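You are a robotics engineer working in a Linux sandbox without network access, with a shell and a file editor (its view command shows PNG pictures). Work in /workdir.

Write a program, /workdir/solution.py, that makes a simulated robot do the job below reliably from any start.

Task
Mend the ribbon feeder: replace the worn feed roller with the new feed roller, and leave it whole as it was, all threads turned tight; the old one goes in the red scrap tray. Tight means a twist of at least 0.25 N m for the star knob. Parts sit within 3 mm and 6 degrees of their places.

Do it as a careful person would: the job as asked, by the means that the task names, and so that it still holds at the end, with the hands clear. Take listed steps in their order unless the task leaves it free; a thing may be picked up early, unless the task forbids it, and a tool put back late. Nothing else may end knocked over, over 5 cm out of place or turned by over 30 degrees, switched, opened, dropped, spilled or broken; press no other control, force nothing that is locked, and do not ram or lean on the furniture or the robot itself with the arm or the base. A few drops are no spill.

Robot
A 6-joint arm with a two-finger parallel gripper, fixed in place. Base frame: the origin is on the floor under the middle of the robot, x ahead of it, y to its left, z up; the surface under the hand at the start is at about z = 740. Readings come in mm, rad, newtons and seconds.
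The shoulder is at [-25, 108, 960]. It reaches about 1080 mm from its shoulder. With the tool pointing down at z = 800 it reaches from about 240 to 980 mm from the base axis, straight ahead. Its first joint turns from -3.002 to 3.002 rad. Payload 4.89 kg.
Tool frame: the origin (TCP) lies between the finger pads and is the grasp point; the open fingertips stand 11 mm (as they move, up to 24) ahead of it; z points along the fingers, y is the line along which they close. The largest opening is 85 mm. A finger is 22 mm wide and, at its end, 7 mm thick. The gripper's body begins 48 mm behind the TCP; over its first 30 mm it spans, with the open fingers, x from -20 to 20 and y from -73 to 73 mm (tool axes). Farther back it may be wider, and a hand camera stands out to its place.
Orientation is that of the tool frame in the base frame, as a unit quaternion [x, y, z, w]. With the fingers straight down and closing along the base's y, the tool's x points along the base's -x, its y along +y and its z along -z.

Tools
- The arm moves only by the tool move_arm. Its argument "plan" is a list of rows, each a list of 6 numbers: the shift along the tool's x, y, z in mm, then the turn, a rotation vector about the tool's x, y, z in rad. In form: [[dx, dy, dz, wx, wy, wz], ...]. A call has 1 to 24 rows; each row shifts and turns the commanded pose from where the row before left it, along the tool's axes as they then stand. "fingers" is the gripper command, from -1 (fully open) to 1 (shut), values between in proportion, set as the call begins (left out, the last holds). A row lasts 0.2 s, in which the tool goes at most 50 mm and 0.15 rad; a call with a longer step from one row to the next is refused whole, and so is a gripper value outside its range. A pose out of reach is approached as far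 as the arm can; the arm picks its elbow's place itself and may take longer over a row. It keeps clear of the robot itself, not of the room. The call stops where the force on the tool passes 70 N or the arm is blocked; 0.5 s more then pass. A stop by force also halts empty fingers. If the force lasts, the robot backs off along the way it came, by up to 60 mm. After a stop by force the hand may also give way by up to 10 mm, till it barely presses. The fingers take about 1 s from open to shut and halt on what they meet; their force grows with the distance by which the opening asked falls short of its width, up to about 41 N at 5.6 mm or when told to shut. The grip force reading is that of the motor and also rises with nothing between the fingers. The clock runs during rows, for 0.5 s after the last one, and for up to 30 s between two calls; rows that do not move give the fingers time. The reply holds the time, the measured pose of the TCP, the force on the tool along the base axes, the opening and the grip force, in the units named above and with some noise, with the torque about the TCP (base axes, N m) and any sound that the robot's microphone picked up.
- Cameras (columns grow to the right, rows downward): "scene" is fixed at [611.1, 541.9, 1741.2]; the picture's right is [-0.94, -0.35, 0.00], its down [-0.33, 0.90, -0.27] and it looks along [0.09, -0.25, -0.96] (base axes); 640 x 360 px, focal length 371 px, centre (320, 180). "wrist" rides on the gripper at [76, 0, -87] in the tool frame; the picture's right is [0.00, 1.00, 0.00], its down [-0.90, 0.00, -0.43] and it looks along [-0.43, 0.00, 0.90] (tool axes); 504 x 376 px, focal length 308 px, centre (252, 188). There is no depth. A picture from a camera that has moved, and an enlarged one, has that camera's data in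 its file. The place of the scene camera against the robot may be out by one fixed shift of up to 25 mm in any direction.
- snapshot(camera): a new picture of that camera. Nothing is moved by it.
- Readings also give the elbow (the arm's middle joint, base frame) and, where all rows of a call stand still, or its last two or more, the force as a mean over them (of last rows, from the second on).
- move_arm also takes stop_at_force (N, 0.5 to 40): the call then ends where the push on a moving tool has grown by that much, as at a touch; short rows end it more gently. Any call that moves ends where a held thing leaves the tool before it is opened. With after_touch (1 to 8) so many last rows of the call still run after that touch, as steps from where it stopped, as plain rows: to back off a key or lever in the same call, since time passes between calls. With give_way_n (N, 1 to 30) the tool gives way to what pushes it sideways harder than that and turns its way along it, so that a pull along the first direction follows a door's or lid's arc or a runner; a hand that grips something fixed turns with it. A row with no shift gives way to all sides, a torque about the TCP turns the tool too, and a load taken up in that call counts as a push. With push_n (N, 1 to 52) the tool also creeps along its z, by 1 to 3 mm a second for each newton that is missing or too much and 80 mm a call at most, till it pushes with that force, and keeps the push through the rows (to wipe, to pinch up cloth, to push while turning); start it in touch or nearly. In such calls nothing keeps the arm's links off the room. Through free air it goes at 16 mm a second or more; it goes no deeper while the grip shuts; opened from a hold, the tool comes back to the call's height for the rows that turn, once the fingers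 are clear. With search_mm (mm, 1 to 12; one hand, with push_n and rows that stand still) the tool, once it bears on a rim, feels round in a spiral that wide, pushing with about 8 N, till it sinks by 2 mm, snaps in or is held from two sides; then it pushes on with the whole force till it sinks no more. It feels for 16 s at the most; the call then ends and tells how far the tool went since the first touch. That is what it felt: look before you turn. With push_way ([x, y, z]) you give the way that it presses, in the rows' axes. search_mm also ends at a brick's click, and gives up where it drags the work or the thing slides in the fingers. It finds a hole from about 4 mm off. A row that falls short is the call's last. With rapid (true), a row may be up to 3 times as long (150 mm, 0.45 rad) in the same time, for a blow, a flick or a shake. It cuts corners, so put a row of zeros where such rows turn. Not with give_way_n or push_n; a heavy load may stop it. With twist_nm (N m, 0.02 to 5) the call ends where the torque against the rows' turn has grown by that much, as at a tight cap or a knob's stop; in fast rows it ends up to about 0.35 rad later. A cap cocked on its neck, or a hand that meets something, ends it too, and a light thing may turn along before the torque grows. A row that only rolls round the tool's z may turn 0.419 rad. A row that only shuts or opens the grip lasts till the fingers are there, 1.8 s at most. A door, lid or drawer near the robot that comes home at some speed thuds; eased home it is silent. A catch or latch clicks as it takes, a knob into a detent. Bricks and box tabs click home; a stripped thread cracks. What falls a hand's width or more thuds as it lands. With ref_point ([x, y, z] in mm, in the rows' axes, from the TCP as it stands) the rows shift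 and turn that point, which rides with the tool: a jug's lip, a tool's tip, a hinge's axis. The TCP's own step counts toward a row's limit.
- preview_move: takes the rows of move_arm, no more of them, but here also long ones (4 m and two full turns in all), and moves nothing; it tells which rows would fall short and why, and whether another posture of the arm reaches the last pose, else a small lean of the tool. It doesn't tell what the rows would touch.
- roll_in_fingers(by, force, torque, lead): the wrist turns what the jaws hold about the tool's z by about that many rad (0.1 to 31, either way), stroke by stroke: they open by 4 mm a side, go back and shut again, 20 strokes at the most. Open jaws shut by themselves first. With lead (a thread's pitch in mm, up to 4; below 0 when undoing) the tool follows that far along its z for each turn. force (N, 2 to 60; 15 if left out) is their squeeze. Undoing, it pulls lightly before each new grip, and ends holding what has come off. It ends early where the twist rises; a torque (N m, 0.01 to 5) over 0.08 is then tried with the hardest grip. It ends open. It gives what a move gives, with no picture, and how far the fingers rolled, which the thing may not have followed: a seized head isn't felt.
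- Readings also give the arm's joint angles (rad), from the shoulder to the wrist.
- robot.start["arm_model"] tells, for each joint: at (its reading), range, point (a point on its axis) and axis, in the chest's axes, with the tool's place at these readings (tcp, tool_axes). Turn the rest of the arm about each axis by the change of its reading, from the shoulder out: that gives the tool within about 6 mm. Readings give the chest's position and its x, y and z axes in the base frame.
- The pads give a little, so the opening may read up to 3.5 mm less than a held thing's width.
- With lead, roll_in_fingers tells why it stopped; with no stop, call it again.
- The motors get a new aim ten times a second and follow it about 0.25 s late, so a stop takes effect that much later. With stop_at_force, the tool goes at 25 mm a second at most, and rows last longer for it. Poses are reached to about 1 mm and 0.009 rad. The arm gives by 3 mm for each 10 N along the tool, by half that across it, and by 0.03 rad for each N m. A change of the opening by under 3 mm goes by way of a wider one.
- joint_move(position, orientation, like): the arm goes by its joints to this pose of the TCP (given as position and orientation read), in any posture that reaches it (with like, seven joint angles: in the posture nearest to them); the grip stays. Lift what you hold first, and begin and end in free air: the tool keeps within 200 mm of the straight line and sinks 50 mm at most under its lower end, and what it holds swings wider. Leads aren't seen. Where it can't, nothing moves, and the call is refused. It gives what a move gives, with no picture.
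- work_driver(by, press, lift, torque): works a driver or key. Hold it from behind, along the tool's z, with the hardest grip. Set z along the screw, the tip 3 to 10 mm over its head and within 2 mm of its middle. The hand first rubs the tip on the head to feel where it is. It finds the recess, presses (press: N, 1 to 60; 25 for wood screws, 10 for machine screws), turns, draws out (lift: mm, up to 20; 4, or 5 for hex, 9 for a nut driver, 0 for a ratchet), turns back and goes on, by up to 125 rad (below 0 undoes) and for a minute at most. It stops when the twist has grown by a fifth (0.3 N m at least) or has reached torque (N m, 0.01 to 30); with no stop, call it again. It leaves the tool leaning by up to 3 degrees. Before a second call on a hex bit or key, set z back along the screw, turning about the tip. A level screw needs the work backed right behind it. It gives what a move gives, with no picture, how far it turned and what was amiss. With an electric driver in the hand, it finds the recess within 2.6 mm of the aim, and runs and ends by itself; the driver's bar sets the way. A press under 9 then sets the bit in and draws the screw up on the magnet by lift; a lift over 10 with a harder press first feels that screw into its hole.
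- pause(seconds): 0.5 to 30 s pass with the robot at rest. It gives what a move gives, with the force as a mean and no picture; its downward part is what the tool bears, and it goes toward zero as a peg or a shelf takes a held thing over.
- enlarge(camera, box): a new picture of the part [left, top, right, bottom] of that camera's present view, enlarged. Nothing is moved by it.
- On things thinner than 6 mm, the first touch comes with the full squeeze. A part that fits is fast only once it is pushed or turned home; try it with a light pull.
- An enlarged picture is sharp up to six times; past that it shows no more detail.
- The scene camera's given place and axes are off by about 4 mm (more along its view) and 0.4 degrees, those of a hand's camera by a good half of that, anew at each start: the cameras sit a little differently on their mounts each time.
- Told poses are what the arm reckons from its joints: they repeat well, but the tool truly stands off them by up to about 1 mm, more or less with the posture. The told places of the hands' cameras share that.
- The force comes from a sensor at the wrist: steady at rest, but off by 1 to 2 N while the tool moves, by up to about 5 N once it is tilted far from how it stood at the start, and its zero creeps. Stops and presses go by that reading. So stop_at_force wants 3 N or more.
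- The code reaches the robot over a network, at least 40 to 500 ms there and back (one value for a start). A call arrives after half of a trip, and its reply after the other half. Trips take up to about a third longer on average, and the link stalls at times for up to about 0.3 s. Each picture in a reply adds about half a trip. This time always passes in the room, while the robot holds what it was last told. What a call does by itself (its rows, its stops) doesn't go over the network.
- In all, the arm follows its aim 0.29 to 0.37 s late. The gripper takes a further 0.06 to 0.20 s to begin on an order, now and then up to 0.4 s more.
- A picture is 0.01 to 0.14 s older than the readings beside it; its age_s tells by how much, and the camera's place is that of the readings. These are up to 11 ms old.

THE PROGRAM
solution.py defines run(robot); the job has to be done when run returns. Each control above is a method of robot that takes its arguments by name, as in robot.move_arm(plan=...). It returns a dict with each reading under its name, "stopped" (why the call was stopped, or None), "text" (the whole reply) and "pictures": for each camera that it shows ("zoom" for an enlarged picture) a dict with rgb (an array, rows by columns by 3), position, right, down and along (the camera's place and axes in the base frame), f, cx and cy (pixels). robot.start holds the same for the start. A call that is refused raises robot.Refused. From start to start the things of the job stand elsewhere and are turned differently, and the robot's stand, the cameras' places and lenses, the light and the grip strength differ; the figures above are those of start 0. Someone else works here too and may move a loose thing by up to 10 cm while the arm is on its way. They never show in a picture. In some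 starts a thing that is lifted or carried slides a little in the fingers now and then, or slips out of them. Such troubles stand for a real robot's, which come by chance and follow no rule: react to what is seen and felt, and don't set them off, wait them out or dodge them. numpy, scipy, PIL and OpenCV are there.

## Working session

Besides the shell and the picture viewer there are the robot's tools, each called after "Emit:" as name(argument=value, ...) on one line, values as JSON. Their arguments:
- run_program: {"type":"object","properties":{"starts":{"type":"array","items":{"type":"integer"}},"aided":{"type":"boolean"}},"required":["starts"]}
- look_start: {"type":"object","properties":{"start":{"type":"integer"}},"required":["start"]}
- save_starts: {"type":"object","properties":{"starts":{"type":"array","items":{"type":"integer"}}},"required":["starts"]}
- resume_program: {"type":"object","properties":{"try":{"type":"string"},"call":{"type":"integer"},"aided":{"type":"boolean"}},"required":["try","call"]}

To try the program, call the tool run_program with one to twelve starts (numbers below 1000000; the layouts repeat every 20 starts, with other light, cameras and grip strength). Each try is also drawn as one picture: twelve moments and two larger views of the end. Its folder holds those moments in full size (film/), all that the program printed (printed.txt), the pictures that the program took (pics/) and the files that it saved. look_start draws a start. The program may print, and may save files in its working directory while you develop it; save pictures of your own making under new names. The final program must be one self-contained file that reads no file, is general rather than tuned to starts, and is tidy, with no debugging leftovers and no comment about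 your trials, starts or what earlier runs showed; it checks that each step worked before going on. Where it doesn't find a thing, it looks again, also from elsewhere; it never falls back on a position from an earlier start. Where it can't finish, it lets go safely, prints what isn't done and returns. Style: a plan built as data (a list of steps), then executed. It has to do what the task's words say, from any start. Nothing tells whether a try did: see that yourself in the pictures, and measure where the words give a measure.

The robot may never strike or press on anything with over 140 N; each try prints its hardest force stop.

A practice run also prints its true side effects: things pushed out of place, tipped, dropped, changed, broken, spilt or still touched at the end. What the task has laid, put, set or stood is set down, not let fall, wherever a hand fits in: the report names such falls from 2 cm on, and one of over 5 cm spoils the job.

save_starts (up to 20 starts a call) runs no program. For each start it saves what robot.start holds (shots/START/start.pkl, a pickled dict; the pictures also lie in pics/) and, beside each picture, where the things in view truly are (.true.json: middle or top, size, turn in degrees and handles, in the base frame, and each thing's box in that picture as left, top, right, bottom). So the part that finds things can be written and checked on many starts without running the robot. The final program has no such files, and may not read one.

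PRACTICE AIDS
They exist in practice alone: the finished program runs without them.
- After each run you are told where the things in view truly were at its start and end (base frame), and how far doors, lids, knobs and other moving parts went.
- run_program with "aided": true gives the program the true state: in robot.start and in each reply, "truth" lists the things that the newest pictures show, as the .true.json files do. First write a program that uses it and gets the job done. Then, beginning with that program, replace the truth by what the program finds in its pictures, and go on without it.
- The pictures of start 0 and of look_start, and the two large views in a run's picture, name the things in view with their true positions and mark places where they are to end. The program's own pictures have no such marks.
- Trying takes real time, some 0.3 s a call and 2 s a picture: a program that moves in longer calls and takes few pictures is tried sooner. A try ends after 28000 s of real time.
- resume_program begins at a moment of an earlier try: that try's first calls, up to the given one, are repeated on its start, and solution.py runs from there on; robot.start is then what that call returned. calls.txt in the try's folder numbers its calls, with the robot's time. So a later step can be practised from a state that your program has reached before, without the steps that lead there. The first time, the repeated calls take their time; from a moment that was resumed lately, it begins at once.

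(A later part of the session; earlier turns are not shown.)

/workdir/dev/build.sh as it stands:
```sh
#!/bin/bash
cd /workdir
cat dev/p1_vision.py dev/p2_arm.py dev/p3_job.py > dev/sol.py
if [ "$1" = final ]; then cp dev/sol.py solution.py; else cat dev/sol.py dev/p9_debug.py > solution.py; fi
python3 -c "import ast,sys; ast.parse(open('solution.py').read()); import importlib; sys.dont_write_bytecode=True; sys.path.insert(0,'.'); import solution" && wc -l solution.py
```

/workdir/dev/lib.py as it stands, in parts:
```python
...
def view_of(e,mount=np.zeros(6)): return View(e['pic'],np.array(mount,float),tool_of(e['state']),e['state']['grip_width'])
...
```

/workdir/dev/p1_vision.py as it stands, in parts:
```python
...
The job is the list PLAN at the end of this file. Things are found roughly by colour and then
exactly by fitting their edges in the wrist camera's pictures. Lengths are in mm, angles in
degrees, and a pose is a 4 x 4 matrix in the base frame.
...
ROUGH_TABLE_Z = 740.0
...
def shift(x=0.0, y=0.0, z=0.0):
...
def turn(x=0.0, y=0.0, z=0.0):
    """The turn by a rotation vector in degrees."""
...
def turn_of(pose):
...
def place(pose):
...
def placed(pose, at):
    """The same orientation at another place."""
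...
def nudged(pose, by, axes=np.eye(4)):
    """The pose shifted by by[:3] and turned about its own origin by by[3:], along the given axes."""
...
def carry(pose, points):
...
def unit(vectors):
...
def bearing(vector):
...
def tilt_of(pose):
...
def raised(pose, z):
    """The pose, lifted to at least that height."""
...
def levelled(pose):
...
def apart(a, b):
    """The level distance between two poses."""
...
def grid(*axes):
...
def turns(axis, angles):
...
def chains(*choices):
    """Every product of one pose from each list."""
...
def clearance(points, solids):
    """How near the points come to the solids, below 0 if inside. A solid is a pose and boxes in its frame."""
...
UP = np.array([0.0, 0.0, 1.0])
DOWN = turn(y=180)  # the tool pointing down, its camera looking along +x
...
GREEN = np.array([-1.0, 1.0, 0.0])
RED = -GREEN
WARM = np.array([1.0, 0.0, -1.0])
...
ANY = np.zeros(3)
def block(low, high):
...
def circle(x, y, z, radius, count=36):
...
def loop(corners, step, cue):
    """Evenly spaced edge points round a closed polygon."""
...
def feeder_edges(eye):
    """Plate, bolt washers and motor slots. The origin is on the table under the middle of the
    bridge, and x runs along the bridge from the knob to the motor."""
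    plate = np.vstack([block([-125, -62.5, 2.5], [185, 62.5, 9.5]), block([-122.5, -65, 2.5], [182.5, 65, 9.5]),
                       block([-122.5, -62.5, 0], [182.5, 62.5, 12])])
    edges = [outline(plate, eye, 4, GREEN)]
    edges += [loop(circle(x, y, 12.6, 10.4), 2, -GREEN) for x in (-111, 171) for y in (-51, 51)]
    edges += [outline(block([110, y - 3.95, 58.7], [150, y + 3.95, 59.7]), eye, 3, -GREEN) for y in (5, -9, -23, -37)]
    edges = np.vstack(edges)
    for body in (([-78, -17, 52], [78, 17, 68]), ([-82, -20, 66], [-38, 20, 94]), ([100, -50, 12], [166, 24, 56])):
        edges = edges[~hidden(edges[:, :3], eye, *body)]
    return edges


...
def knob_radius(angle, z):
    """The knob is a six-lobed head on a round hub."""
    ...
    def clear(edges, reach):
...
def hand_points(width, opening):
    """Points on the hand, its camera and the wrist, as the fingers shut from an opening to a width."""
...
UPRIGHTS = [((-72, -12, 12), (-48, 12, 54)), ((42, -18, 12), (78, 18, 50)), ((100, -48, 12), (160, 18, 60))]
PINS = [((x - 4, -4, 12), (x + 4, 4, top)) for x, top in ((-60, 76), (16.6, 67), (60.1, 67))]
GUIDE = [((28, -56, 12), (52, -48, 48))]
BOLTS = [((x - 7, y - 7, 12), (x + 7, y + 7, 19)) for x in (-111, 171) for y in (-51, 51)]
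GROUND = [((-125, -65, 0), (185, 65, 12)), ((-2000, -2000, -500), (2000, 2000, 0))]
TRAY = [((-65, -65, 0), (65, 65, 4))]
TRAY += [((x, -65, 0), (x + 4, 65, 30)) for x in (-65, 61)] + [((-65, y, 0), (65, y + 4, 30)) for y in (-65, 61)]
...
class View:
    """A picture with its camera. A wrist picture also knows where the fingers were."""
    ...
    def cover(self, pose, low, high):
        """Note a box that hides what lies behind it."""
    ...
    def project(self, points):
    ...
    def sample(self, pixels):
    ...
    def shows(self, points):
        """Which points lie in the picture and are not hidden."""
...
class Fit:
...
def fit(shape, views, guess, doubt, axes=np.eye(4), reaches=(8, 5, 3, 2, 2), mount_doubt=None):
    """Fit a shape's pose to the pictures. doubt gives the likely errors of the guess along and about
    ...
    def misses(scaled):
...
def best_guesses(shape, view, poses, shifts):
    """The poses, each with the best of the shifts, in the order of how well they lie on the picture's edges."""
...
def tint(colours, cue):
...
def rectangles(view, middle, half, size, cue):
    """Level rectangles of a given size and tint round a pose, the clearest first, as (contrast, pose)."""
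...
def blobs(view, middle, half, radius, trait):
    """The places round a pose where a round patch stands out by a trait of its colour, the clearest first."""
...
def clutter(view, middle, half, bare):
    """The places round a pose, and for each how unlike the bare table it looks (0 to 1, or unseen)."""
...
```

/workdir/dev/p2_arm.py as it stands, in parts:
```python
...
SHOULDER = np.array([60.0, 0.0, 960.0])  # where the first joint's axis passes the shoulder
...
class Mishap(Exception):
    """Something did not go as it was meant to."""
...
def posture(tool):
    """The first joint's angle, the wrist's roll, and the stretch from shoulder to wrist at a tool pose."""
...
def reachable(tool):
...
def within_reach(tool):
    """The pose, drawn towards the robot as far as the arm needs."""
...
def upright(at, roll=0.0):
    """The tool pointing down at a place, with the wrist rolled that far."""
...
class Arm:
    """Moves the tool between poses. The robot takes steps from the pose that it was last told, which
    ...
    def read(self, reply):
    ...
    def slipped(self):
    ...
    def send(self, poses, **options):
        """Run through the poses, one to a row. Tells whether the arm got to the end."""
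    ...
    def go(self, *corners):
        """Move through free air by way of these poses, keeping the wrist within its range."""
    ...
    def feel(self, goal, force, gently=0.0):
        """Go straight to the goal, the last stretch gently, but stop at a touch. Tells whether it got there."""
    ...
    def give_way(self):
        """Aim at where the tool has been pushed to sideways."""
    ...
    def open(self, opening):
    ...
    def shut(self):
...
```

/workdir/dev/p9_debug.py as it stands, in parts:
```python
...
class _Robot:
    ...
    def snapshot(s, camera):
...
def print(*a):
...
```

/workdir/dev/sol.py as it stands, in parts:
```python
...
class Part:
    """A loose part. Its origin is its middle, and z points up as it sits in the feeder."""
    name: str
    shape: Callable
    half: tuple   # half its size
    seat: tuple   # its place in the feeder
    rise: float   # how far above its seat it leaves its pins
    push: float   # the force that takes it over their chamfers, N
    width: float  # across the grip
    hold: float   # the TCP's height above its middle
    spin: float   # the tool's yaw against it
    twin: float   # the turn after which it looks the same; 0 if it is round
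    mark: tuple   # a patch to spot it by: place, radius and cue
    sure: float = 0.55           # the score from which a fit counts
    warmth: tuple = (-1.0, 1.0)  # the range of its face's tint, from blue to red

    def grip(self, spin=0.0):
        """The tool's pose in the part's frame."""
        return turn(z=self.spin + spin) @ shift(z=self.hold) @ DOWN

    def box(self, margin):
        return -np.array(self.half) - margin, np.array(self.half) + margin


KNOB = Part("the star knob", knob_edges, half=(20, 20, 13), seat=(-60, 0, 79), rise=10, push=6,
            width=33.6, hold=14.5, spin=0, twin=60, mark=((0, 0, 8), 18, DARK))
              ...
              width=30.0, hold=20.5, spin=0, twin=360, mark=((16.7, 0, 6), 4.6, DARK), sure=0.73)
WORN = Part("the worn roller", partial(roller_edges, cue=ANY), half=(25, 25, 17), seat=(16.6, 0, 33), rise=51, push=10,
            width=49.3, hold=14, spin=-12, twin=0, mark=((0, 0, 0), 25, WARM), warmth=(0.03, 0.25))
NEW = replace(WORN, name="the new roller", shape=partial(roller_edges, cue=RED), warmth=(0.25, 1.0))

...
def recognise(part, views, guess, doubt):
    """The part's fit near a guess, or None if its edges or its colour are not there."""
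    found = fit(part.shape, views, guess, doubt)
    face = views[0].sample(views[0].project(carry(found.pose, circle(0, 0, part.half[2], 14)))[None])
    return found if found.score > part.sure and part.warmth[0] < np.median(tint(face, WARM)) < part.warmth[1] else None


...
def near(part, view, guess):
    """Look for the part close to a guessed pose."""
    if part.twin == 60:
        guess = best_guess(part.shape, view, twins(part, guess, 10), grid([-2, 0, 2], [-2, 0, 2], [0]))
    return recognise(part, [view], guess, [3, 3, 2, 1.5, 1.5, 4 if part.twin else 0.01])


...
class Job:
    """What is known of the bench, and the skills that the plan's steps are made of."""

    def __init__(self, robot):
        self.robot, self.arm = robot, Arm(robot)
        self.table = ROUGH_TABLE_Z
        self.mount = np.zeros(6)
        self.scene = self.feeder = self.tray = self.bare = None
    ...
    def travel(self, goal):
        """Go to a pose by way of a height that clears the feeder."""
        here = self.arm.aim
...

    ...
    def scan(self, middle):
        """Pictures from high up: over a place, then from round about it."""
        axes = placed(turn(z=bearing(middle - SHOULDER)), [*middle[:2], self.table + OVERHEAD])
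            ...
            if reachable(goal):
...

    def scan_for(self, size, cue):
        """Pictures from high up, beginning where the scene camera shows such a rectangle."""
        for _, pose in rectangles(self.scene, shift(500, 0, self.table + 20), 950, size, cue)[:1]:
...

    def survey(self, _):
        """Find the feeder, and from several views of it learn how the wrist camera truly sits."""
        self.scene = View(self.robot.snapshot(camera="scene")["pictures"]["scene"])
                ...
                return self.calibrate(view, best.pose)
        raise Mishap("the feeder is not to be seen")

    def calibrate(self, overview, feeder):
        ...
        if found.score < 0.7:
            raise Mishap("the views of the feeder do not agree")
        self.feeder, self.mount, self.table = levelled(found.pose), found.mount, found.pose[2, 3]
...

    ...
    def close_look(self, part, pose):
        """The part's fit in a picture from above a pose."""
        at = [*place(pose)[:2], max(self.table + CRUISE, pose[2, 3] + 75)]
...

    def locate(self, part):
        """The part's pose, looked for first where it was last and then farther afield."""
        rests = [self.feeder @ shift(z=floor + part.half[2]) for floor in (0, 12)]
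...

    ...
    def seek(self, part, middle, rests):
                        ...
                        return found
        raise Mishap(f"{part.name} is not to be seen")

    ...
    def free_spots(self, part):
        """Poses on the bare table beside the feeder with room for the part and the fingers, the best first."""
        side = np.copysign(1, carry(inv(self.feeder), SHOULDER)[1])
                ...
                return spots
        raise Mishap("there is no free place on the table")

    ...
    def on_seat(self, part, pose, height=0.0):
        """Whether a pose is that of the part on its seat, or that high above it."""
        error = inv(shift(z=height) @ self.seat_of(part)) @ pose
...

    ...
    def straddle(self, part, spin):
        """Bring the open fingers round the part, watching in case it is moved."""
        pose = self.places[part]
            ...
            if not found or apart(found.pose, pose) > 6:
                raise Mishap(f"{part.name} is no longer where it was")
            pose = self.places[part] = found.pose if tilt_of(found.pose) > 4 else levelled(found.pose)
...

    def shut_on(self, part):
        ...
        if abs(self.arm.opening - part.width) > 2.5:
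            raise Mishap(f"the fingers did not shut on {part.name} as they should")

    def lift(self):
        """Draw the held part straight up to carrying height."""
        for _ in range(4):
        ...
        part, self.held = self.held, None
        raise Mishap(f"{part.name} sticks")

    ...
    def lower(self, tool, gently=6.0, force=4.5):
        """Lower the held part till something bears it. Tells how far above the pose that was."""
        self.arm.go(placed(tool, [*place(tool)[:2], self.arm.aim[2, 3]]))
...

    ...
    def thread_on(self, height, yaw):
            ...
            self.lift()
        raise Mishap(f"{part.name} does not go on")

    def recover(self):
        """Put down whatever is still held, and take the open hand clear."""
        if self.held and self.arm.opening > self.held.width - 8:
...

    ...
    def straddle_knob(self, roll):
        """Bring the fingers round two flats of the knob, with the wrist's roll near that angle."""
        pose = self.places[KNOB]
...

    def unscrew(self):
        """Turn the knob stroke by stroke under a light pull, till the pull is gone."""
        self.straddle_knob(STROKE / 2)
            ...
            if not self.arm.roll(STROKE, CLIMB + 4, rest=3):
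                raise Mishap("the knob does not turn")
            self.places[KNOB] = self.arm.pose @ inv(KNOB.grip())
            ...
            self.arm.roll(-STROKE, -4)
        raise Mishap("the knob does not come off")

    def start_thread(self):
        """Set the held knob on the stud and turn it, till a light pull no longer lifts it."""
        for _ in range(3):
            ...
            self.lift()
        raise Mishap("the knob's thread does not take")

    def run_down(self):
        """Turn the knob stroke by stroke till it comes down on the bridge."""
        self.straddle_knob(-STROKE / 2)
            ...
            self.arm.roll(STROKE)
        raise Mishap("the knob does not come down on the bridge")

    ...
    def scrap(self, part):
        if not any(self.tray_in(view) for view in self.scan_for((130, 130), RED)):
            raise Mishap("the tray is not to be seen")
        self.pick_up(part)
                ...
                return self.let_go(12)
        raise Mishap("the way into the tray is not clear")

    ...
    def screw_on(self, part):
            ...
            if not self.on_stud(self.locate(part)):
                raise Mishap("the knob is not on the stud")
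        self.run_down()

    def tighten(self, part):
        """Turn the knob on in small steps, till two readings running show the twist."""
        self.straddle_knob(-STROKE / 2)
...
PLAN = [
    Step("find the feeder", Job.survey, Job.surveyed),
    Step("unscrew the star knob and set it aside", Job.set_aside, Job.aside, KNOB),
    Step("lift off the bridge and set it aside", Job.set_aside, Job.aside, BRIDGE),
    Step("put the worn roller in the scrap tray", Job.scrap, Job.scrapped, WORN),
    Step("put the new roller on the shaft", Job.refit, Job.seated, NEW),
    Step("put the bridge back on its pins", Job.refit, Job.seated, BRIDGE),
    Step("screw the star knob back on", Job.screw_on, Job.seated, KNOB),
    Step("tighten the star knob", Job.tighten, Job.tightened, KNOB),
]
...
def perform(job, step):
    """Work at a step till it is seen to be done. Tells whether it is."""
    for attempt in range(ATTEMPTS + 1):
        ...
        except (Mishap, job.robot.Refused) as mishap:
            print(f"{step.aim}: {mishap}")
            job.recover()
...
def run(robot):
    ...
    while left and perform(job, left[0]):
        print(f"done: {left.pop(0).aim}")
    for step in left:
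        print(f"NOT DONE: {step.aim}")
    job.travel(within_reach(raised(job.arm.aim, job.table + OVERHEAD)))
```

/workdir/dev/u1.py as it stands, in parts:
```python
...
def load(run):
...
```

```bash
cd /workdir && cat > dev/p3_job.py <<'EOF'


# ------------------------------------------------------------------ the parts

@dataclass(frozen=True, eq=False)
class Part:
    """A loose part. Its origin is its middle, and z points up as it sits in the feeder."""
    name: str
    shape: Callable
    hull: np.ndarray       # points that span it
    twin: float            # the turn about z after which it looks the same; 0 if it is round
    attitudes: np.ndarray  # the ways in which it may come to lie
    grips: np.ndarray      # the tool's poses on it, the plainest first
    seat: tuple            # its place in the feeder
    rise: float            # how far above its seat it leaves its pins
    push: float            # the force that takes it over their chamfers, N
    mark: tuple            # a patch to spot it by: place, radius and trait of colour
    warmth: tuple          # the range of its tint, from blue to red
    sure: float            # the score from which a fit counts

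    def box(self, margin=0.0):
        return self.hull.min(0) - margin, self.hull.max(0) + margin

    def lowest(self, pose):
        return carry(pose, self.hull)[:, 2].min()

    def width(self, grip):
        return np.ptp(self.hull @ grip[:3, 1])

    def turned(self, pose):
        """The pose, turned about its own axis in each way that leaves the part the same."""
        return chains([pose], turns("z", range(0, 360, self.twin or 6)))


def grips_round(core, holds, spin_step, rolls=(0,)):
    """Grips from all sides on a point of a part's axis, with the TCP these distances short of it."""
    return chains(turns("z", range(0, 360, spin_step)), [shift(z=core)], turns("x", rolls),
                  turns("y", range(0, 360, 10)), [shift(z=hold) @ DOWN for hold in holds])


KNOB = Part("the star knob", knob_edges, twin=60,
            hull=np.vstack([circle(0, 0, z, knob_radius(np.radians(range(0, 360, 10)), z)) for z in (-12.9, -1, 12.9)]),
            attitudes=chains(turns("z", range(0, 360, 24)), turns("x", (0, 30, 64, 90, 150, 180)), turns("z", (0, 30))),
            grips=grips_round(6, (8.5, 12, 16, 20, 24), 30), seat=(-60, 0, 79), rise=10, push=6,
            mark=((0, 0, 4), 18, darkness), warmth=(-0.1, 0.12), sure=0.6)
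BRIDGE = Part("the bridge", bridge_edges, twin=360, hull=grid(np.linspace(-76, 76, 9), [-15, 15], [-6, 6]),
              attitudes=chains(turns("z", range(0, 360, 6)),
                               turns("x", (0, -40, 40, -90, 90)) + turns("y", (-20, 20))),
              grips=grips_round(0, (20.5, 23.5), 180, (0, -90, 90)), seat=(0, 0, 60), rise=22, push=6,
              mark=((16.7, 0, 6), 4.6, darkness), warmth=(-0.1, 0.12), sure=0.73)
WORN = Part("the worn roller", partial(roller_edges, cue=ANY), twin=0,
            hull=np.vstack([circle(0, 0, z, 24.9, 72) for z in (-17, 17)]),
            attitudes=chains(turns("z", range(0, 360, 24)), turns("x", (0, 22, 45, 68, 90))),
            grips=grips_round(0, (14, 18, 22, 26), 6), seat=(16.6, 0, 33), rise=51, push=10,
            mark=((0, 0, 0), 25, partial(likeness, warmth=0.12)), warmth=(0.03, 0.23), sure=0.55)
NEW = replace(WORN, name="the new roller", shape=partial(roller_edges, cue=RED),
              mark=((0, 0, 0), 25, partial(likeness, warmth=0.5)), warmth=(0.23, 1.0))

LEAD_IN = 7.4   # the knob's height above its seat where the thread begins
STROKE = 240.0  # of the wrist on the knob: a whole number of lobes
CLIMB = 1.25 * STROKE / 360  # of the knob in one stroke
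TIGHT = 0.55    # N m, well above the twist asked for
CARRY = 90.0    # the height of a carried part's underside above the table
CRUISE, OVERHEAD = 135.0, 320.0  # heights of the empty hand
NEAR, LOOSE = (3, 3, 1.5, 1.5, 1.5, 4), (6, 6, 6, 8, 8, 8)  # doubts along and about a part's axes


def recognise(part, views, guess, doubt):
    """The part's fit near a guess, or None if its edges or its colour are not there."""
    found = fit(part.shape, views, guess, np.multiply(doubt, [1, 1, 1, 1, 1, part.twin > 0]), guess)
    colours = views[-1].sample(views[-1].project(carry(found.pose, 0.7 * part.hull))[None])
    if found.score < part.sure or not part.warmth[0] < np.median(tint(colours, WARM)) < part.warmth[1]:
        return None
    freer = recognise(part, views, found.pose, LOOSE) if doubt is NEAR and found.score < 0.85 else None
    return freer if freer and freer.score > found.score + 0.1 else found


def near(part, view, guess, doubt):
    """Look for the part close to a guessed pose."""
    if part is KNOB:
        poses = chains([guess], turns("z", range(0, 60, 10)))
        guess = best_guesses(part.shape, view, poses, grid([-2, 0, 2], [-2, 0, 2], [0]))[0]
    return recognise(part, [view], guess, doubt)


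def search(part, view, table):
    """For each patch of a picture that may be the part, its fits there in whatever way it lies."""
    at, radius, trait = part.mark
    eye, spread = place(view.camera), np.linspace(-0.8 * radius, 0.8 * radius, 9 if radius > 10 else 3)
    for blob in blobs(view, shift(*place(view.tool)[:2], table + 30), 450, radius, trait)[:10]:
        spots = [shift(*blob + (eye - blob) * rise / (eye - blob)[2]) for rise in (-15, 15, 45)]
        poses = chains(spots, part.attitudes, [inv(shift(*at))])
        guesses = best_guesses(part.shape, view, poses, grid(spread, spread, [0]))
        fits = list(filter(None, (recognise(part, [view], guess, LOOSE) for guess in guesses[:10])))
        if fits:
            yield fits


def triangulate(part, first, second, pose):
    """The part's fit in two pictures, from a pose that is right in the first but for its distance."""
    depths = np.outer(np.arange(-60, 61, 3), unit(place(first.camera) - place(pose)))
    return recognise(part, [first, second], best_guesses(part.shape, second, [pose], depths)[0], LOOSE)


# ------------------------------------------------------------------ the job

class Job:
    """What is known of the bench, and the skills that the plan's steps are made of."""

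    def __init__(self, robot):
        self.robot, self.arm = robot, Arm(robot)
        self.table = ROUGH_TABLE_Z
        self.mount = np.zeros(6)
        self.scene = self.feeder = self.tray = self.bare = None
        self.view = None      # the newest picture
        self.sighting = None  # the picture in which a part was last found
        self.places = {}      # where each part was last seen or put
        self.seats = {}       # where the parts were seen to sit before they were taken off
        self.spots = []       # free places on the table
        self.misses = []      # the tool's poses in grips that came to nothing
        self.held = self.in_hand = None
        self.tight = False

    # ---- getting about and looking

    def clear_of_feeder(self, tool):
        """The pose, lifted till the hand and what it holds pass over the feeder."""
        if self.held:
            return shift(z=max(0.0, self.table + CARRY - self.held.lowest(tool @ self.in_hand))) @ tool
        return raised(tool, self.table + CRUISE)

    def travel(self, goal):
        """Go to a pose by way of a height that clears the feeder."""
        start, end = self.clear_of_feeder(self.arm.aim), self.clear_of_feeder(goal)
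        high = max(start[2, 3], end[2, 3])
        self.arm.go(start, within_reach(raised(start, high)), within_reach(raised(end, high)), end, goal)

    def look(self, goal=None):
        if goal is not None:
            self.travel(goal)
        picture = self.robot.snapshot(camera="wrist")["pictures"]["wrist"]
        self.view = View(picture, self.mount, self.arm.pose, self.arm.opening)
        for box in [] if self.feeder is None else UPRIGHTS:
            self.view.cover(self.feeder, *box)
        return self.view

    def scan(self, middle):
        """Pictures from high up: over a place, then from round about it."""
        axes = placed(turn(z=bearing(middle - SHOULDER)), [*middle[:2], self.table + OVERHEAD])
        for offset in sorted(grid([0, -200, 200], [0, -300, 300], [0]), key=norm):
            goal = within_reach(upright(carry(axes, offset)))
            if reachable(goal):
                self.travel(goal)
                self.arm.open(85)
                yield self.look()

    def scan_for(self, size, cue):
        """Pictures from high up, beginning where the scene camera shows such a rectangle."""
        for _, pose in rectangles(self.scene, shift(500, 0, self.table + 20), 950, size, cue)[:1]:
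            yield from self.scan(place(pose))
        yield from self.scan(np.array([600.0, 0.0, self.table]))

    def survey(self, _):
        """Find the feeder, and from several views of it learn how the wrist camera truly sits."""
        self.scene = View(self.robot.snapshot(camera="scene")["pictures"]["scene"])
        for view in self.scan_for((310, 130), GREEN):
            plates = rectangles(view, shift(*place(view.tool)[:2], self.table + 12), 450, (310, 130), GREEN)
            fits = [fit(feeder_edges, [view], plate @ turn(z=flip) @ shift(-30, 0, -12), [8, 8, 4, .3, .3, 3],
                        reaches=(10, 6, 4, 3, 2)) for _, plate in plates[:2] for flip in (0, 180)]
            best = max(fits, key=lambda found: found.score, default=None)
            if best and best.score > 0.75:
                return self.calibrate(view, best.pose)
        raise Mishap("the feeder is not to be seen")

    def calibrate(self, overview, feeder):
        middle = carry(feeder, [30, 0, 12])
        views = [overview]
        for roll, lean, back in ((0, 0, 0), (0, -15, -10), (90, 20, 25), (-90, 20, 25)):
            views.append(self.look(within_reach(upright(middle, roll) @ turn(y=lean) @ shift(back, 0, -165))))
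        found = fit(feeder_edges, views, feeder, [5, 5, 5, .15, .15, 2], mount_doubt=[2.5] * 3 + [0.3] * 3)
        if found.score < 0.6:
            raise Mishap("the views of the feeder do not agree")
        self.feeder, self.mount, self.table = levelled(found.pose), found.mount, found.pose[2, 3]
        border = carry(self.feeder, loop(block([-150, -90, 0], [210, 90, 0])[[0, 2, 6, 4]], 5, ANY)[:, :3])
        self.bare = np.median(overview.sample(overview.project(border[overview.shows(border)])[None])[0], axis=0)
        self.places = {part: self.seat_of(part) for part in (KNOB, BRIDGE, WORN)}

    def seat_of(self, part):
        return self.seats.get(part.seat, self.feeder @ shift(*part.seat))

    def settled(self, part, pose):
        """The pose, made level and brought down on the table if it is nearly so."""
        pose = levelled(pose) if tilt_of(pose) < 4 else pose
        gap = part.lowest(pose) - self.table
        return shift(z=-gap) @ pose if gap < 5 else pose

    def close_look(self, part, pose, doubt):
        """The part's fit in a picture from above a pose."""
        at = [*place(pose)[:2], max(self.table + CRUISE, pose[2, 3] + 75)]
        roll = posture(placed(self.arm.aim, at))[1]
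        return near(part, self.look(within_reach(upright(at, np.clip(roll, -150, 150)))), pose, doubt)

    def locate(self, part):
        """The part's pose, looked for first where it was last and then farther afield."""
        last = self.places.get(part)
        found = None if last is None else self.close_look(part, last, NEAR)
        found = found or self.seek(part, place(self.feeder if last is None else last))
        self.places[part], self.sighting = self.settled(part, found.pose), self.view
        return self.places[part]

    def seek(self, part, middle):
        """Search from high up. A find has to show from a second place too, and to rest on something."""
        def gap(found):
            return clearance(carry(found.pose, part.hull), [(self.feeder, GROUND + UPRIGHTS)] + self.other_things(part))

        for view in self.scan(middle):
            for fits in search(part, view, self.table):
                side = np.copysign(90, carry(inv(view.tool), place(fits[0].pose))[1])
                second = self.look(within_reach(view.tool @ shift(y=side)))
                fits = [triangulate(part, view, second, found.pose) for found in fits]
                fits = [found for found in fits if found and -6 < gap(found) < 40]
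                best = max(fits, key=lambda found: found.score - 0.02 * abs(gap(found)), default=None)
                found = best and self.close_look(part, best.pose, LOOSE)
                if found:
                    return found
        raise Mishap(f"{part.name} is not to be seen")

    def tray_in(self, view):
        middle = shift(*place(view.tool)[:2], self.table + 25)
        guesses = [pose @ shift(z=-25) for _, pose in rectangles(view, middle, 450, (130, 130), RED)[:2]]
        for guess in ([] if self.tray is None else [self.tray]) + guesses:
            found = fit(tray_edges, [view], guess, [6, 6, .3, .1, .1, 3], reaches=(10, 6, 4, 3, 2))
            if found.score > 0.6:
                self.tray = found.pose
                return True
        return False

    def free_spots(self, part):
        """Poses on the bare table beside the feeder with room for the part and the fingers, the best first."""
        side = np.copysign(1, carry(inv(self.feeder), SHOULDER)[1])
        best = self.feeder @ shift(part.seat[0] * 2 + 30, side * 125)
        room = (2 * int((part.hull[:, 0].max() + 30) / 3) + 1, 2 * 17 + 1)
        for view in self.scan(place(best)):
            places, marks = clutter(view, best, 240, self.bare)
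            crowded = cv2.blur(np.nan_to_num(marks, nan=1.0), room, borderType=cv2.BORDER_REPLICATE) > 0.003
            cost = np.where(crowded, np.inf, norm(places - place(best), axis=2))
            spots = []
            while len(spots) < 3 and cost.min() < 200:
                at = places[np.unravel_index(cost.argmin(), cost.shape)]
                cost[norm(places - at, axis=2) < 80] = np.inf
                if reachable(upright([*at[:2], self.table + CRUISE])):
                    spots.append(placed(self.feeder, at))
            if spots:
                return spots
        raise Mishap("there is no free place on the table")

    # ---- what the steps check

    def surveyed(self, _):
        return self.feeder is not None

    def on_seat(self, part, pose, height=0.0):
        """Whether a pose is that of the part on its seat, or that high above it."""
        error = inv(shift(z=height) @ self.seat_of(part)) @ pose
        return norm(place(error)) < 2.5 and (norm(turn_of(error)) if part is BRIDGE else tilt_of(error)) < 4

    def on_stud(self, pose):
        return any(self.on_seat(KNOB, pose, height) for height in np.linspace(0, LEAD_IN - 1, 5))

    def seated(self, part):
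        return self.on_seat(part, self.locate(part))

    def aside(self, part):
        return clearance(carry(self.locate(part), part.hull), [(self.feeder, OVER_PLATE)]) > 0

    def scrapped(self, part):
        hull = carry(self.locate(part), part.hull)
        return self.tray is not None and (abs(carry(inv(self.tray), hull)) < 65).all()

    def tightened(self, part):
        return self.seated(part) and self.tight

    def withdrawn(self, _):
        return self.arm.pose[2, 3] > self.table + OVERHEAD - 10

    # ---- taking hold

    def other_things(self, part):
        """The tray and the other parts, as solids."""
        parts = [(pose, [other.box()]) for other, pose in self.places.items() if other is not part]
        return parts + ([] if self.tray is None else [(self.tray, TRAY)])

    def strain(self, part, pose, grip):
        """How cramped it is for the hand, and how hard on the arm, to hold a part at a pose."""
        tool, width = pose @ grip, part.width(grip)
        hand = carry(tool, hand_points(width, width + 20))
        room = clearance(hand, [(self.feeder, UPRIGHTS + PINS + GUIDE + BOLTS)] + self.other_things(part))
        squeeze = 1.0 - min(room, clearance(hand, [(self.feeder, GROUND)]))
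        leaning_out = max(0.0, tool[:2, 2] @ unit((SHOULDER - place(tool))[:2]))
        return (1000 * (not reachable(tool)) + 50 * max(0.0, squeeze) + max(0.0, 7 - room)
                + 10 * leaning_out + abs(posture(tool)[1]) / 90)

    def best_grip(self, part):
        pose = self.places[part]
        middle = shift(*place(pose)[:2], self.table)
        self.sighting.cover(pose, *part.box(3))
        self.sighting.cover(self.feeder, *GROUND[0])
        marks = cv2.blur(np.nan_to_num(clutter(self.sighting, middle, 120, self.bare)[1]), (5, 5))

        def drawbacks(grip):
            tool, width, skew = pose @ grip, part.width(grip), tilt_of(grip @ DOWN)
            hand = carry(inv(middle) @ tool, hand_points(width, width + 20))
            x, y = np.clip(hand[hand[:, 2] < 60, :2] / 3 + 40.5, 0, 80).astype(int).T
            missed = sum(norm(turn_of(inv(tool) @ miss)) < 25 for miss in self.misses if apart(tool, miss) < 20)
            return (self.strain(part, pose, grip) + 0.3 * marks[y, x].sum() + 10 * missed
                    + 30 * (skew > 1) + 0.3 * skew + 0.1 * tilt_of(tool @ DOWN)
                    + 20 * max(0.0, -grip[2, 0])            # the camera dips when the part is stood upright
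                    + 1.5 * norm(place(grip))               # the hold is shallow
                    + 3 * width * (part is KNOB)            # the pads meet the tips of two lobes
                    + (1 + grip[0, 0]) * (part is BRIDGE))  # the camera is on the motor's side

        return min(part.grips[(pose @ part.grips)[:, 2, 2] < -np.cos(np.radians(35))], key=drawbacks)

    def straddle(self, part, grip):
        """Bring the open fingers round the part, watching in case it is moved."""
        pose = self.places[part]
        approach = grip @ shift(z=carry(inv(grip), part.hull)[:, 2].min() - 30)
        self.misses.append(pose @ grip)
        self.arm.open(part.width(grip) + 20)
        self.travel(self.clear_of_feeder(pose @ approach))
        for stage in (approach, grip):
            if not self.arm.feel(pose @ stage, 6):
                raise Mishap(f"the hand met something on its way to {part.name}")
            found = recognise(part, [self.look()], pose, NEAR)
            if not found or apart(found.pose, pose) > 6:
                raise Mishap(f"{part.name} is no longer where it was")
            pose = self.places[part] = self.settled(part, found.pose)
            if apart(self.arm.pose, pose @ stage) > 1.3:
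                self.arm.go(pose @ stage)
        if self.on_seat(part, pose):
            self.seats.setdefault(part.seat, pose)

    def shut_on(self, part, grip):
        self.arm.shut()
        if not -4 < self.arm.opening - part.width(grip) < 1.5:
            raise Mishap(f"the fingers did not shut on {part.name} as they should")
        self.misses.clear()

    def pick_up(self, part):
        """Take hold of the part, with a place in mind where it can be put down."""
        self.spots = self.free_spots(part)
        if part is KNOB and self.on_stud(self.places[part]):
            return self.unscrew()
        grip = self.best_grip(part)
        self.straddle(part, grip)
        self.shut_on(part, grip)
        self.held, self.in_hand = part, inv(self.arm.pose) @ self.places[part]

    def lift(self):
        """Draw the held part straight up to carrying height."""
        for _ in range(4):
            if self.arm.feel(self.clear_of_feeder(self.arm.aim), 12):
                return
            self.arm.give_way()
        part = self.held
        self.let_go()
        raise Mishap(f"{part.name} sticks")

    def check_grip(self):
        """See how the held part sits in the fingers now. Tells whether it could be seen."""
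        part, view = self.held, self.look()
        guess, doubt = view.tool @ self.in_hand, [3, 1, 3, 1, 4, 1.5 if part.twin else 0.01]
        found = fit(part.shape, [view], guess, doubt, view.tool)
        if found.score < part.sure + 0.15:
            poses = [nudged(guess, [0, 0, sunk, 0, pivot, 0], view.tool)
                     for sunk in range(-6, 19, 3) for pivot in range(-30, 31, 5)]
            guess = best_guesses(part.shape, view, poses, np.outer(np.arange(-14, 14.1, 1), view.tool[:3, 0]))[0]
            found = max(found, fit(part.shape, [view], guess, doubt, view.tool), key=lambda other: other.score)
        if found.score > part.sure:
            self.in_hand = inv(view.tool) @ found.pose
        view.cover(view.tool @ self.in_hand, *part.box(1.5))
        return found.score > part.sure

    def require_straight(self):
        """A part that sits askew in the fingers is put down and taken anew."""
        most_skew, most_offset = (3, 3.5) if self.held is KNOB else (12, 15)
        if tilt_of(DOWN @ self.in_hand) > most_skew or norm(self.in_hand[:2, 3]) > most_offset:
            raise Mishap(f"{self.held.name} sits askew in the fingers")

    # ---- putting down

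    def easiest(self, poses):
        """Of these poses for the held part, one that is upright, near the first and easy to get to."""
        grip = inv(self.in_hand)
        return min(poses, key=lambda pose: self.strain(self.held, pose, grip) + 0.5 * tilt_of(pose)
                   + 0.1 * apart(pose, poses[0]) + norm(turn_of(inv(self.arm.aim) @ pose @ grip)) / 60)

    def stances(self, spot):
        """Poses of the held part on a spot, from as it hangs to as upright as the wrist can tilt it."""
        hanging = placed(DOWN @ self.in_hand, [0, 0, 0])
        axis = unit(np.cross(hanging[:3, 2], UP))
        poses = [turn(*angle * axis) @ hanging for angle in np.unique(np.minimum(range(0, 51, 10), tilt_of(hanging)))]
        poses = [shift(z=-self.held.lowest(pose)) @ inv(levelled(pose)) @ pose for pose in poses]
        return chains([spot], turns("z", range(0, 360, 180 if self.held is BRIDGE else 15)), poses)

    def carry_over(self, pose):
        """Carry the held part till it is above a pose. Tells whether its seat in the fingers could be seen."""
        self.lift()
        self.travel(self.clear_of_feeder(pose @ inv(self.in_hand)))
        return self.check_grip()

    def lower(self, pose, gently=6.0, force=4.5):
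        """Lower the held part till something bears it. Tells how far above the pose that was."""
        tool = pose @ inv(self.in_hand)
        self.arm.go(placed(tool, [*place(tool)[:2], self.arm.aim[2, 3]]))
        short = np.inf
        for _ in range(8):
            self.arm.feel(placed(self.arm.aim, [*place(self.arm.aim)[:2], tool[2, 3] - 6]), force, gently + 6)
            before, short = short, self.arm.pose[2, 3] - tool[2, 3]
            if short < 1.2 or short > before - 0.4:
                break
            self.arm.give_way()
        return short

    def let_go(self):
        """Open the fingers, back them off and take them up."""
        if self.held:
            self.places[self.held], self.held = self.arm.pose @ self.in_hand, None
        if self.arm.grip is not None:
            self.arm.open(self.arm.opening + 18)
        backed = self.arm.aim @ shift(z=-np.clip(self.table + CRUISE - self.arm.aim[2, 3], 0, 30))
        self.arm.go(backed, self.clear_of_feeder(backed))

    def set_down(self):
        for spot in self.spots:
            self.carry_over(self.easiest(self.stances(spot)))
            if self.lower(self.easiest(self.stances(spot))) < 4:
                break
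        self.let_go()

    def thread_on(self, pose):
        """Lower the held part over its pins, to a pose on its seat or above it."""
        part = self.held
        height = pose[2, 3] - self.seat_of(part)[2, 3]
        for offset in 1.2 * np.array([(0, 0), (0, 0), (1, 0), (-1, 0), (0, 1), (0, -1)]):
            if not self.carry_over(pose):
                raise Mishap(f"{part.name} is not to be seen in the fingers")
            self.require_straight()
            short = self.lower(shift(*offset) @ pose, part.rise - height + 4, part.push)
            if short < 1.4 and self.check_grip() and self.on_seat(part, self.arm.pose @ self.in_hand, height):
                return
        raise Mishap(f"{part.name} does not go on")

    def recover(self):
        """Put down whatever is still held, and take the open hand clear."""
        if self.held and not self.arm.slipped():
            self.set_down()
        self.let_go()

    # ---- the knob

    def knob_for(self, roll, poses, grip):
        """The knob's pose at which a grip has the wrist's roll nearest to an angle."""
        return min(poses, key=lambda pose: abs(posture(pose @ grip)[1] - roll))

    def straddle_knob(self, roll):
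        """Bring the fingers round two flats of the knob, with the wrist's roll near that angle."""
        self.places[KNOB] = self.knob_for(roll, KNOB.turned(self.places[KNOB]), KNOB.grips[0])
        self.straddle(KNOB, KNOB.grips[0])

    def unscrew(self):
        """Turn the knob stroke by stroke under a light pull, till the pull is gone."""
        grip = KNOB.grips[0]
        self.straddle_knob(STROKE / 2)
        for _ in range(16):
            unloaded = self.arm.load
            self.shut_on(KNOB, grip)
            if not self.arm.roll(STROKE, CLIMB + 4, rest=3):
                raise Mishap("the knob does not turn")
            self.places[KNOB] = self.arm.pose @ inv(grip)
            if self.arm.load > unloaded - 3.5:
                self.held, self.in_hand = KNOB, inv(grip)
                return
            self.arm.open(self.arm.opening + 16)
            self.arm.roll(-STROKE, -4)
        raise Mishap("the knob does not come off")

    def start_thread(self):
        """Set the held knob on the stud and turn it, till a light pull no longer lifts it."""
        on_lead_in = chains([shift(z=LEAD_IN) @ self.seat_of(KNOB)], turns("z", range(0, 360, 5)))
        for _ in range(3):
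            self.lift()
            unloaded = self.arm.load
            self.thread_on(self.knob_for(-STROKE / 2, on_lead_in, inv(self.in_hand)))
            self.arm.send([shift(z=-1.5) @ self.arm.aim])
            self.arm.roll(-STROKE, -CLIMB)
            self.arm.send([placed(self.arm.aim, [*place(self.arm.aim)[:2], self.arm.pose[2, 3] + 4.5])] * 4)
            if self.arm.load < unloaded - 4:
                self.arm.send([shift(z=-4.5) @ self.arm.aim])
                return self.let_go()
        raise Mishap("the knob's thread does not take")

    def run_down(self):
        """Turn the knob stroke by stroke till it comes down on the bridge."""
        grip = KNOB.grips[0]
        self.straddle_knob(-STROKE / 2)
        for _ in range(14):
            self.shut_on(KNOB, grip)
            free = self.arm.roll(-STROKE, -CLIMB, twist_nm=0.12)
            self.places[KNOB] = self.arm.pose @ inv(grip)
            if not free:
                return self.let_go()
            self.arm.open(self.arm.opening + 16)
            self.arm.roll(STROKE)
        raise Mishap("the knob does not come down on the bridge")

    # ---- the steps

    def set_aside(self, part):
        self.pick_up(part)
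        self.set_down()

    def scrap(self, part):
        if not any(self.tray_in(view) for view in self.scan_for((130, 130), RED)):
            raise Mishap("the tray is not to be seen")
        self.pick_up(part)
        for _ in range(3):
            self.require_straight()
            tray = self.tray
            floor = [tray @ shift(x, y, 21) for x, y in grid([0, -20, 20], [0, -20, 20])]
            pose = self.easiest(chains(floor, turns("z", range(0, 360, 15))))
            self.carry_over(pose)
            if not self.tray_in(self.view):
                break
            if apart(tray, self.tray) < 6 and self.lower(pose) < 4:
                return self.let_go()
        raise Mishap("the way into the tray is not clear")

    def refit(self, part):
        self.pick_up(part)
        self.require_straight()
        self.thread_on(self.easiest(part.turned(self.seat_of(part))))
        self.let_go()

    def screw_on(self, part):
        self.pick_up(part)
        self.require_straight()
        self.start_thread()
        if not self.on_stud(self.locate(part)):
            raise Mishap("the knob is not on the stud")
        self.run_down()

    def tighten(self, part):
        """Turn the knob on in small steps, till two readings running show the twist."""
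        self.straddle_knob(-STROKE / 2)
        slack, twists = self.arm.twist, [0.0, 0.0]
        self.shut_on(part, part.grips[0])
        while min(twists[-2:]) < TIGHT and self.arm.opening < self.arm.grip + 1.5 and reachable(self.arm.aim):
            self.arm.roll(-3 if max(twists[-2:]) > 0.1 else -6, rest=0)
            twists.append(self.arm.twist - slack)
        self.tight = max(map(min, zip(twists, twists[1:]))) > 0.4
        self.let_go()

    def withdraw(self, _):
        self.travel(within_reach(raised(self.arm.aim, self.table + OVERHEAD)))


# ------------------------------------------------------------------ the plan

@dataclass(frozen=True)
class Step:
    aim: str
    act: Callable
    done: Callable
    part: Part = None


PLAN = [
    Step("find the feeder", Job.survey, Job.surveyed),
    Step("unscrew the star knob and set it aside", Job.set_aside, Job.aside, KNOB),
    Step("lift off the bridge and set it aside", Job.set_aside, Job.aside, BRIDGE),
    Step("put the worn roller in the scrap tray", Job.scrap, Job.scrapped, WORN),
    Step("put the new roller on the shaft", Job.refit, Job.seated, NEW),
    Step("put the bridge back on its pins", Job.refit, Job.seated, BRIDGE),
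    Step("screw the star knob back on", Job.screw_on, Job.seated, KNOB),
    Step("tighten the star knob", Job.tighten, Job.tightened, KNOB),
]
FINALLY = Step("take the hand clear", Job.withdraw, Job.withdrawn)
ATTEMPTS = 10


def perform(job, step):
    """Work at a step till it is seen to be done. Tells whether it is."""
    for attempt in range(ATTEMPTS + 1):
        try:
            job.recover()
            if step.done(job, step.part):
                return True
            if attempt < ATTEMPTS:
                step.act(job, step.part)
        except (Mishap, job.robot.Refused) as mishap:
            print(f"{step.aim}: {mishap}")
    return False


def run(robot):
    job = Job(robot)
    left = list(PLAN)
    while left and perform(job, left[0]):
        print(f"done: {left.pop(0).aim}")
    for step in left:
        print(f"NOT DONE: {step.aim}")
    perform(job, FINALLY)
EOF
python3 - <<'EOF'
import re
p='/workdir/dev/p1_vision.py'; s=open(p).read()
s=s.replace("TRAY = [((-65, -65, 0), (65, 65, 4))]","OVER_PLATE = [((-125, -65, -50), (185, 65, 500))]\nTRAY = [((-65, -65, 0), (65, 65, 4))]")
open(p,'w').write(s)
EOF
dev/build.sh
cat > dev/w1.py <<'EOF'
# planner check for the normal cases
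from u1 import *
class R: start=dict(position=[420,454,1048],orientation=[0,1,0,0],ft_force=[0,0,0],ft_torque=[0,0,0],grip_width=85,stopped=None)
def job_of(run):
    L,mount=load(run); tr=open(f'/workdir/runs/{run}/trace.txt').read()
    m=re.search(r'  feeder \[(.*?)\] y(\S+).*bare \[(.*?)\]',tr)
    j=Job(R); j.feeder=shift(*[float(x) for x in m.group(1).split()])@turn(z=float(m.group(2))); j.table=j.feeder[2,3]; j.mount=mount
    j.bare=np.array([float(x) for x in m.group(3).split()]); j.places={p:j.seat_of(p) for p in (KNOB,BRIDGE,WORN)}
    return j,L,tr
def vw(j,e):
    v=view_of(e,j.mount)
    for b in UPRIGHTS: v.cover(j.feeder,*b)
    return v
def gs(g): return 'spin %.0f skew %.0f d %.1f'%(bearing(-g[:3,0]),tilt_of(g@DOWN),norm(place(g)))
if __name__=='__main__':
    j,L,tr=job_of('015_start21')
    j.places={WORN:j.seat_of(WORN)}
    for spin in range(-48,49,6):
        g=turn(z=spin)@WORN.grips[0]; hand=carry(j.seat_of(WORN)@g,hand_points(49.8,69.8))
        print(spin,*['%.1f'%clearance(hand,[(j.feeder,b)]) for b in (UPRIGHTS,PINS,GUIDE,GROUND)],'%.1f'%j.strain(WORN,j.seat_of(WORN),g))
    for p in (KNOB,BRIDGE): print(p.name,p.width(p.grips[0]),j.strain(p,j.seat_of(p),p.grips[0]),len(p.grips),len(p.attitudes))
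EOF
python3 dev/w1.py
```

```text
1280 solution.py
-48 -4.7 9.4 23.2 13.5 295.2
-42 -2.6 11.4 22.1 13.5 192.8
-36 0.3 13.9 20.5 13.5 44.1
-30 3.0 15.6 17.2 13.5 4.5
-24 5.2 16.2 15.6 13.5 2.3
-18 7.2 16.3 12.0 13.5 0.6
-12 9.5 18.1 7.0 13.5 0.7
-6 11.3 19.6 2.2 13.5 5.6
0 14.4 20.9 1.5 13.5 6.3
6 11.3 19.6 1.5 13.5 6.4
12 9.5 18.1 1.5 13.5 6.5
18 7.2 16.3 1.5 13.5 6.5
24 5.2 16.2 1.5 13.5 6.6
30 3.0 15.6 1.5 13.5 6.7
36 0.3 13.9 1.5 13.5 44.9
42 -2.6 11.4 1.5 13.5 193.7
48 -4.7 9.4 1.5 13.5 296.2
the star knob 35.52038106570734 0.8751754293617675 2160 180
the bridge 30.0 1.5705007423456052 432 420
```

```bash
cd /workdir && cat > dev/w2.py <<'EOF'
from w1 import *
import glob
N={'star knob':KNOB,'roller bridge':BRIDGE,'worn feed roller':WORN,'new feed roller':NEW}
def test(run,name,idx=None,most=2):
    j,L,tr=job_of(run); part=N[name]; n=0
    for i,e in enumerate(L):
        if idx is not None and i not in idx: continue
        if i==0 or e['state']['position'][2]<1000: continue
        t=[t for t in e['truth'] if t['name']==name]
        if not t: continue
        t=t[0]; v=vw(j,e)
        if not v.shows(np.array(t['centre'])+part.hull).all(): continue
        if part is WORN and t['centre'][2]>770: continue
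        t0=time.time(); out=[]
        for k,fits in enumerate(search(part,v,j.table)):
            b=max(fits,key=lambda f:f.score); d=place(b.pose)-t['centre']
            out.append('%d fits %.2f d=%s tilt %.0f/%s'%(len(fits),b.score,d.round(0),tilt_of(b.pose),t.get('tilt')))
            if norm(d)<40: break
        print(run,name,i,'%.1fs'%(time.time()-t0),out,flush=True); n+=1
        if n>=most: break
if __name__=='__main__':
    test('015_start21','new feed roller',[141,143])
    test('015_start16','star knob',range(13,22),4)
    for d in sorted(glob.glob('runs/014_start*')):
        for name in N: test(d.split('/')[-1],name,range(8 if name in('star knob','roller bridge') else 15,60),1)
EOF
python3 dev/w2.py 2>&1 | cut -c1-220
```

```text
015_start16 star knob 13 1.2s ['4 fits 0.97 d=[ 2. -0. -6.] tilt 65/64']
015_start16 star knob 14 1.3s ['5 fits 0.67 d=[-17. -12.  28.] tilt 62/64']
015_start16 star knob 15 1.3s ['5 fits 0.86 d=[ 3. -0. -3.] tilt 67/64']
015_start16 star knob 20 2.5s ['6 fits 0.71 d=[-3.  4.  3.] tilt 83/64']
014_start1 star knob 14 6.1s ['2 fits 0.64 d=[171. 144.  30.] tilt 57/0', '3 fits 0.71 d=[124. 131.   0.] tilt 62/0', '10 fits 0.97 d=[ 2. -1. -2.] tilt 1/0']
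014_start1 roller bridge 14 11.9s ['1 fits 0.75 d=[  1. 185.  13.] tilt 57/0', '5 fits 0.84 d=[  7.   2. -47.] tilt 62/0', '9 fits 0.96 d=[ 31.   1. -47.] tilt 33/0', '5 fits 0.97 d=[ 57.  62. -47.] tilt 56/0', '1 fits 0
014_start1 new feed roller 27 0.5s ['10 fits 0.99 d=[ 2. -2. -1.] tilt 1/0']
014_start10 star knob 14 7.5s ['5 fits 0.69 d=[402. 379.  34.] tilt 94/0', '5 fits 0.75 d=[123. 137.   0.] tilt 63/0', '6 fits 0.81 d=[392. 181.  29.] tilt 36/0', '10 fits 0.92 d=[ 1.  0. -3.] tilt 2/0']
014_start10 roller bridge 14 11.6s ['4 fits 0.81 d=[  3.   4. -47.] tilt 51/0']
014_start10 new feed roller 27 0.6s ['10 fits 0.94 d=[1. 0. 1.] tilt 2/0']
014_start11 star knob 14 5.6s ['4 fits 0.69 d=[471.  24.  -1.] tilt 35/0', '10 fits 0.93 d=[ 1.  0. -3.] tilt 2/0']
014_start11 roller bridge 14 11.9s ['3 fits 0.80 d=[  2.   5. -47.] tilt 50/0', '1 fits 0.92 d=[ 56.  58. -49.] tilt 56/0', '9 fits 0.97 d=[ 1.  0. -2.] tilt 4/0']
014_start11 new feed roller 28 0.6s ['10 fits 0.95 d=[ 2. -3. -4.] tilt 0/0']
014_start13 star knob 14 3.9s ['1 fits 0.64 d=[128.  30.   0.] tilt 64/0', '10 fits 0.95 d=[-2.  3. 20.] tilt 11/0']
014_start13 roller bridge 14 11.6s ['3 fits 0.83 d=[  3.   5. -48.] tilt 51/0', '5 fits 0.82 d=[-62.  23. -46.] tilt 107/0', '6 fits 0.82 d=[-62.   6. -46.] tilt 107/0', '4 fits 0.84 d=[-72. -28. -16.] tilt 107/0']
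014_start13 worn feed roller 27 0.5s ['10 fits 0.90 d=[-1.  0. -3.] tilt 1/0']
014_start19 star knob 14 3.4s ['5 fits 0.78 d=[436. 208.   3.] tilt 92/0', '2 fits 0.72 d=[95. 98. 60.] tilt 66/0', '10 fits 0.98 d=[ 0. -2. -3.] tilt 1/0']
014_start19 new feed roller 21 0.5s ['10 fits 1.00 d=[ 1. -4. -4.] tilt 1/0']
014_start2 star knob 14 6.1s ['1 fits 0.62 d=[125.  36.   0.] tilt 65/0', '2 fits 0.71 d=[ 90. 142.  61.] tilt 63/0', '10 fits 0.94 d=[ 1. -2. -4.] tilt 1/0']
014_start2 roller bridge 14 11.7s ['2 fits 0.73 d=[328. -30. -51.] tilt 39/0', '3 fits 0.73 d=[284. -31. -18.] tilt 39/0', '6 fits 0.87 d=[  2.   4. -49.] tilt 50/0', '4 fits 0.78 d=[  5.  29. -48.] tilt 62/0']
014_start3 star knob 14 8.7s ['5 fits 0.81 d=[377. 153.  62.] tilt 86/0', '5 fits 0.78 d=[465. 217.  -2.] tilt 36/0', '5 fits 0.76 d=[393. 255.  64.] tilt 141/0', '10 fits 0.94 d=[ 0. -2. -3.] tilt 1/0']
014_start3 roller bridge 14 3.5s ['10 fits 0.76 d=[334. 214. -51.] tilt 42/0', '10 fits 0.98 d=[-1. -1.  1.] tilt 2/0']
014_start3 worn feed roller 27 0.5s ['10 fits 0.90 d=[-0.  1. -3.] tilt 1/0']
014_start3 new feed roller 27 0.5s ['10 fits 0.97 d=[ 0. -2. -2.] tilt 0/0']
014_start4 star knob 14 4.7s ['2 fits 0.66 d=[ 88. 142.  62.] tilt 62/0', '10 fits 0.93 d=[-0. -1. -4.] tilt 1/0']
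014_start4 roller bridge 14 11.3s ['2 fits 0.75 d=[309.  41. -16.] tilt 37/0', '1 fits 0.81 d=[361. -33. -55.] tilt 27/0', '5 fits 0.88 d=[  5.   1. -46.] tilt 61/0', '1 fits 0.78 d=[  5.  31. -46.] tilt 61/0']
014_start4 worn feed roller 27 0.5s ['10 fits 0.91 d=[-1.  2. -2.] tilt 1/0']
014_start4 new feed roller 27 0.5s ['10 fits 0.94 d=[ 0. -1. -1.] tilt 1/0']
014_start6 star knob 14 5.0s ['1 fits 0.74 d=[458. 225.   0.] tilt 40/0', '10 fits 0.93 d=[ 1. -2. -4.] tilt 1/0']
014_start6 roller bridge 14 11.7s ['10 fits 0.77 d=[344. 216. -50.] tilt 45/0', '2 fits 0.83 d=[  3.   3. -48.] tilt 50/0', '2 fits 0.93 d=[ 57.  57. -49.] tilt 56/0', '3 fits 0.94 d=[ 55.  67. -45.] tilt 58/0']
014_start7 star knob 14 6.2s ['2 fits 0.68 d=[128.  29.   3.] tilt 64/0', '2 fits 0.76 d=[ 91. 138.  62.] tilt 62/0', '10 fits 0.94 d=[ 1. -2. -2.] tilt 1/0']
014_start7 roller bridge 14 10.2s ['3 fits 0.77 d=[332. -47. -49.] tilt 38/0', '6 fits 0.83 d=[  4.  -5. -47.] tilt 51/0', '9 fits 0.98 d=[-0. -2.  3.] tilt 3/0']
014_start8 star knob 14 8.8s ['7 fits 0.82 d=[380. 101.  60.] tilt 63/0', '4 fits 0.68 d=[124.  86.   0.] tilt 62/0', '9 fits 0.92 d=[-4.  2. 22.] tilt 8/0']
014_start8 roller bridge 14 11.2s ['2 fits 0.79 d=[  2.   7. -47.] tilt 50/0', '3 fits 0.95 d=[ 56.  56. -47.] tilt 56/0', '4 fits 0.81 d=[  5.  29. -46.] tilt 61/0']
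014_start8 worn feed roller 27 0.5s ['10 fits 0.90 d=[-0.  2. -1.] tilt 2/0']
014_start8 new feed roller 28 0.5s ['10 fits 1.00 d=[-1. -1.  2.] tilt 2/0']
014_start9 star knob 14 5.6s ['1 fits 0.69 d=[122.  62.  -2.] tilt 62/0', '2 fits 0.73 d=[171. 123.   1.] tilt 59/0', '10 fits 0.97 d=[ 1. -1. -1.] tilt 0/0']
014_start9 roller bridge 14 10.7s ['1 fits 0.74 d=[ -0. 185.  12.] tilt 58/0', '6 fits 0.91 d=[  2.   4. -47.] tilt 51/0', '8 fits 0.97 d=[ 30.   3. -49.] tilt 32/0', '5 fits 0.97 d=[ 57.  37. -50.] tilt 56/0']
014_start9 worn feed roller 27 0.5s ['10 fits 0.89 d=[-1.  2. -2.] tilt 2/0']
014_start9 new feed roller 21 0.5s ['10 fits 0.97 d=[ 2. -1. -2.] tilt 0/0']
```

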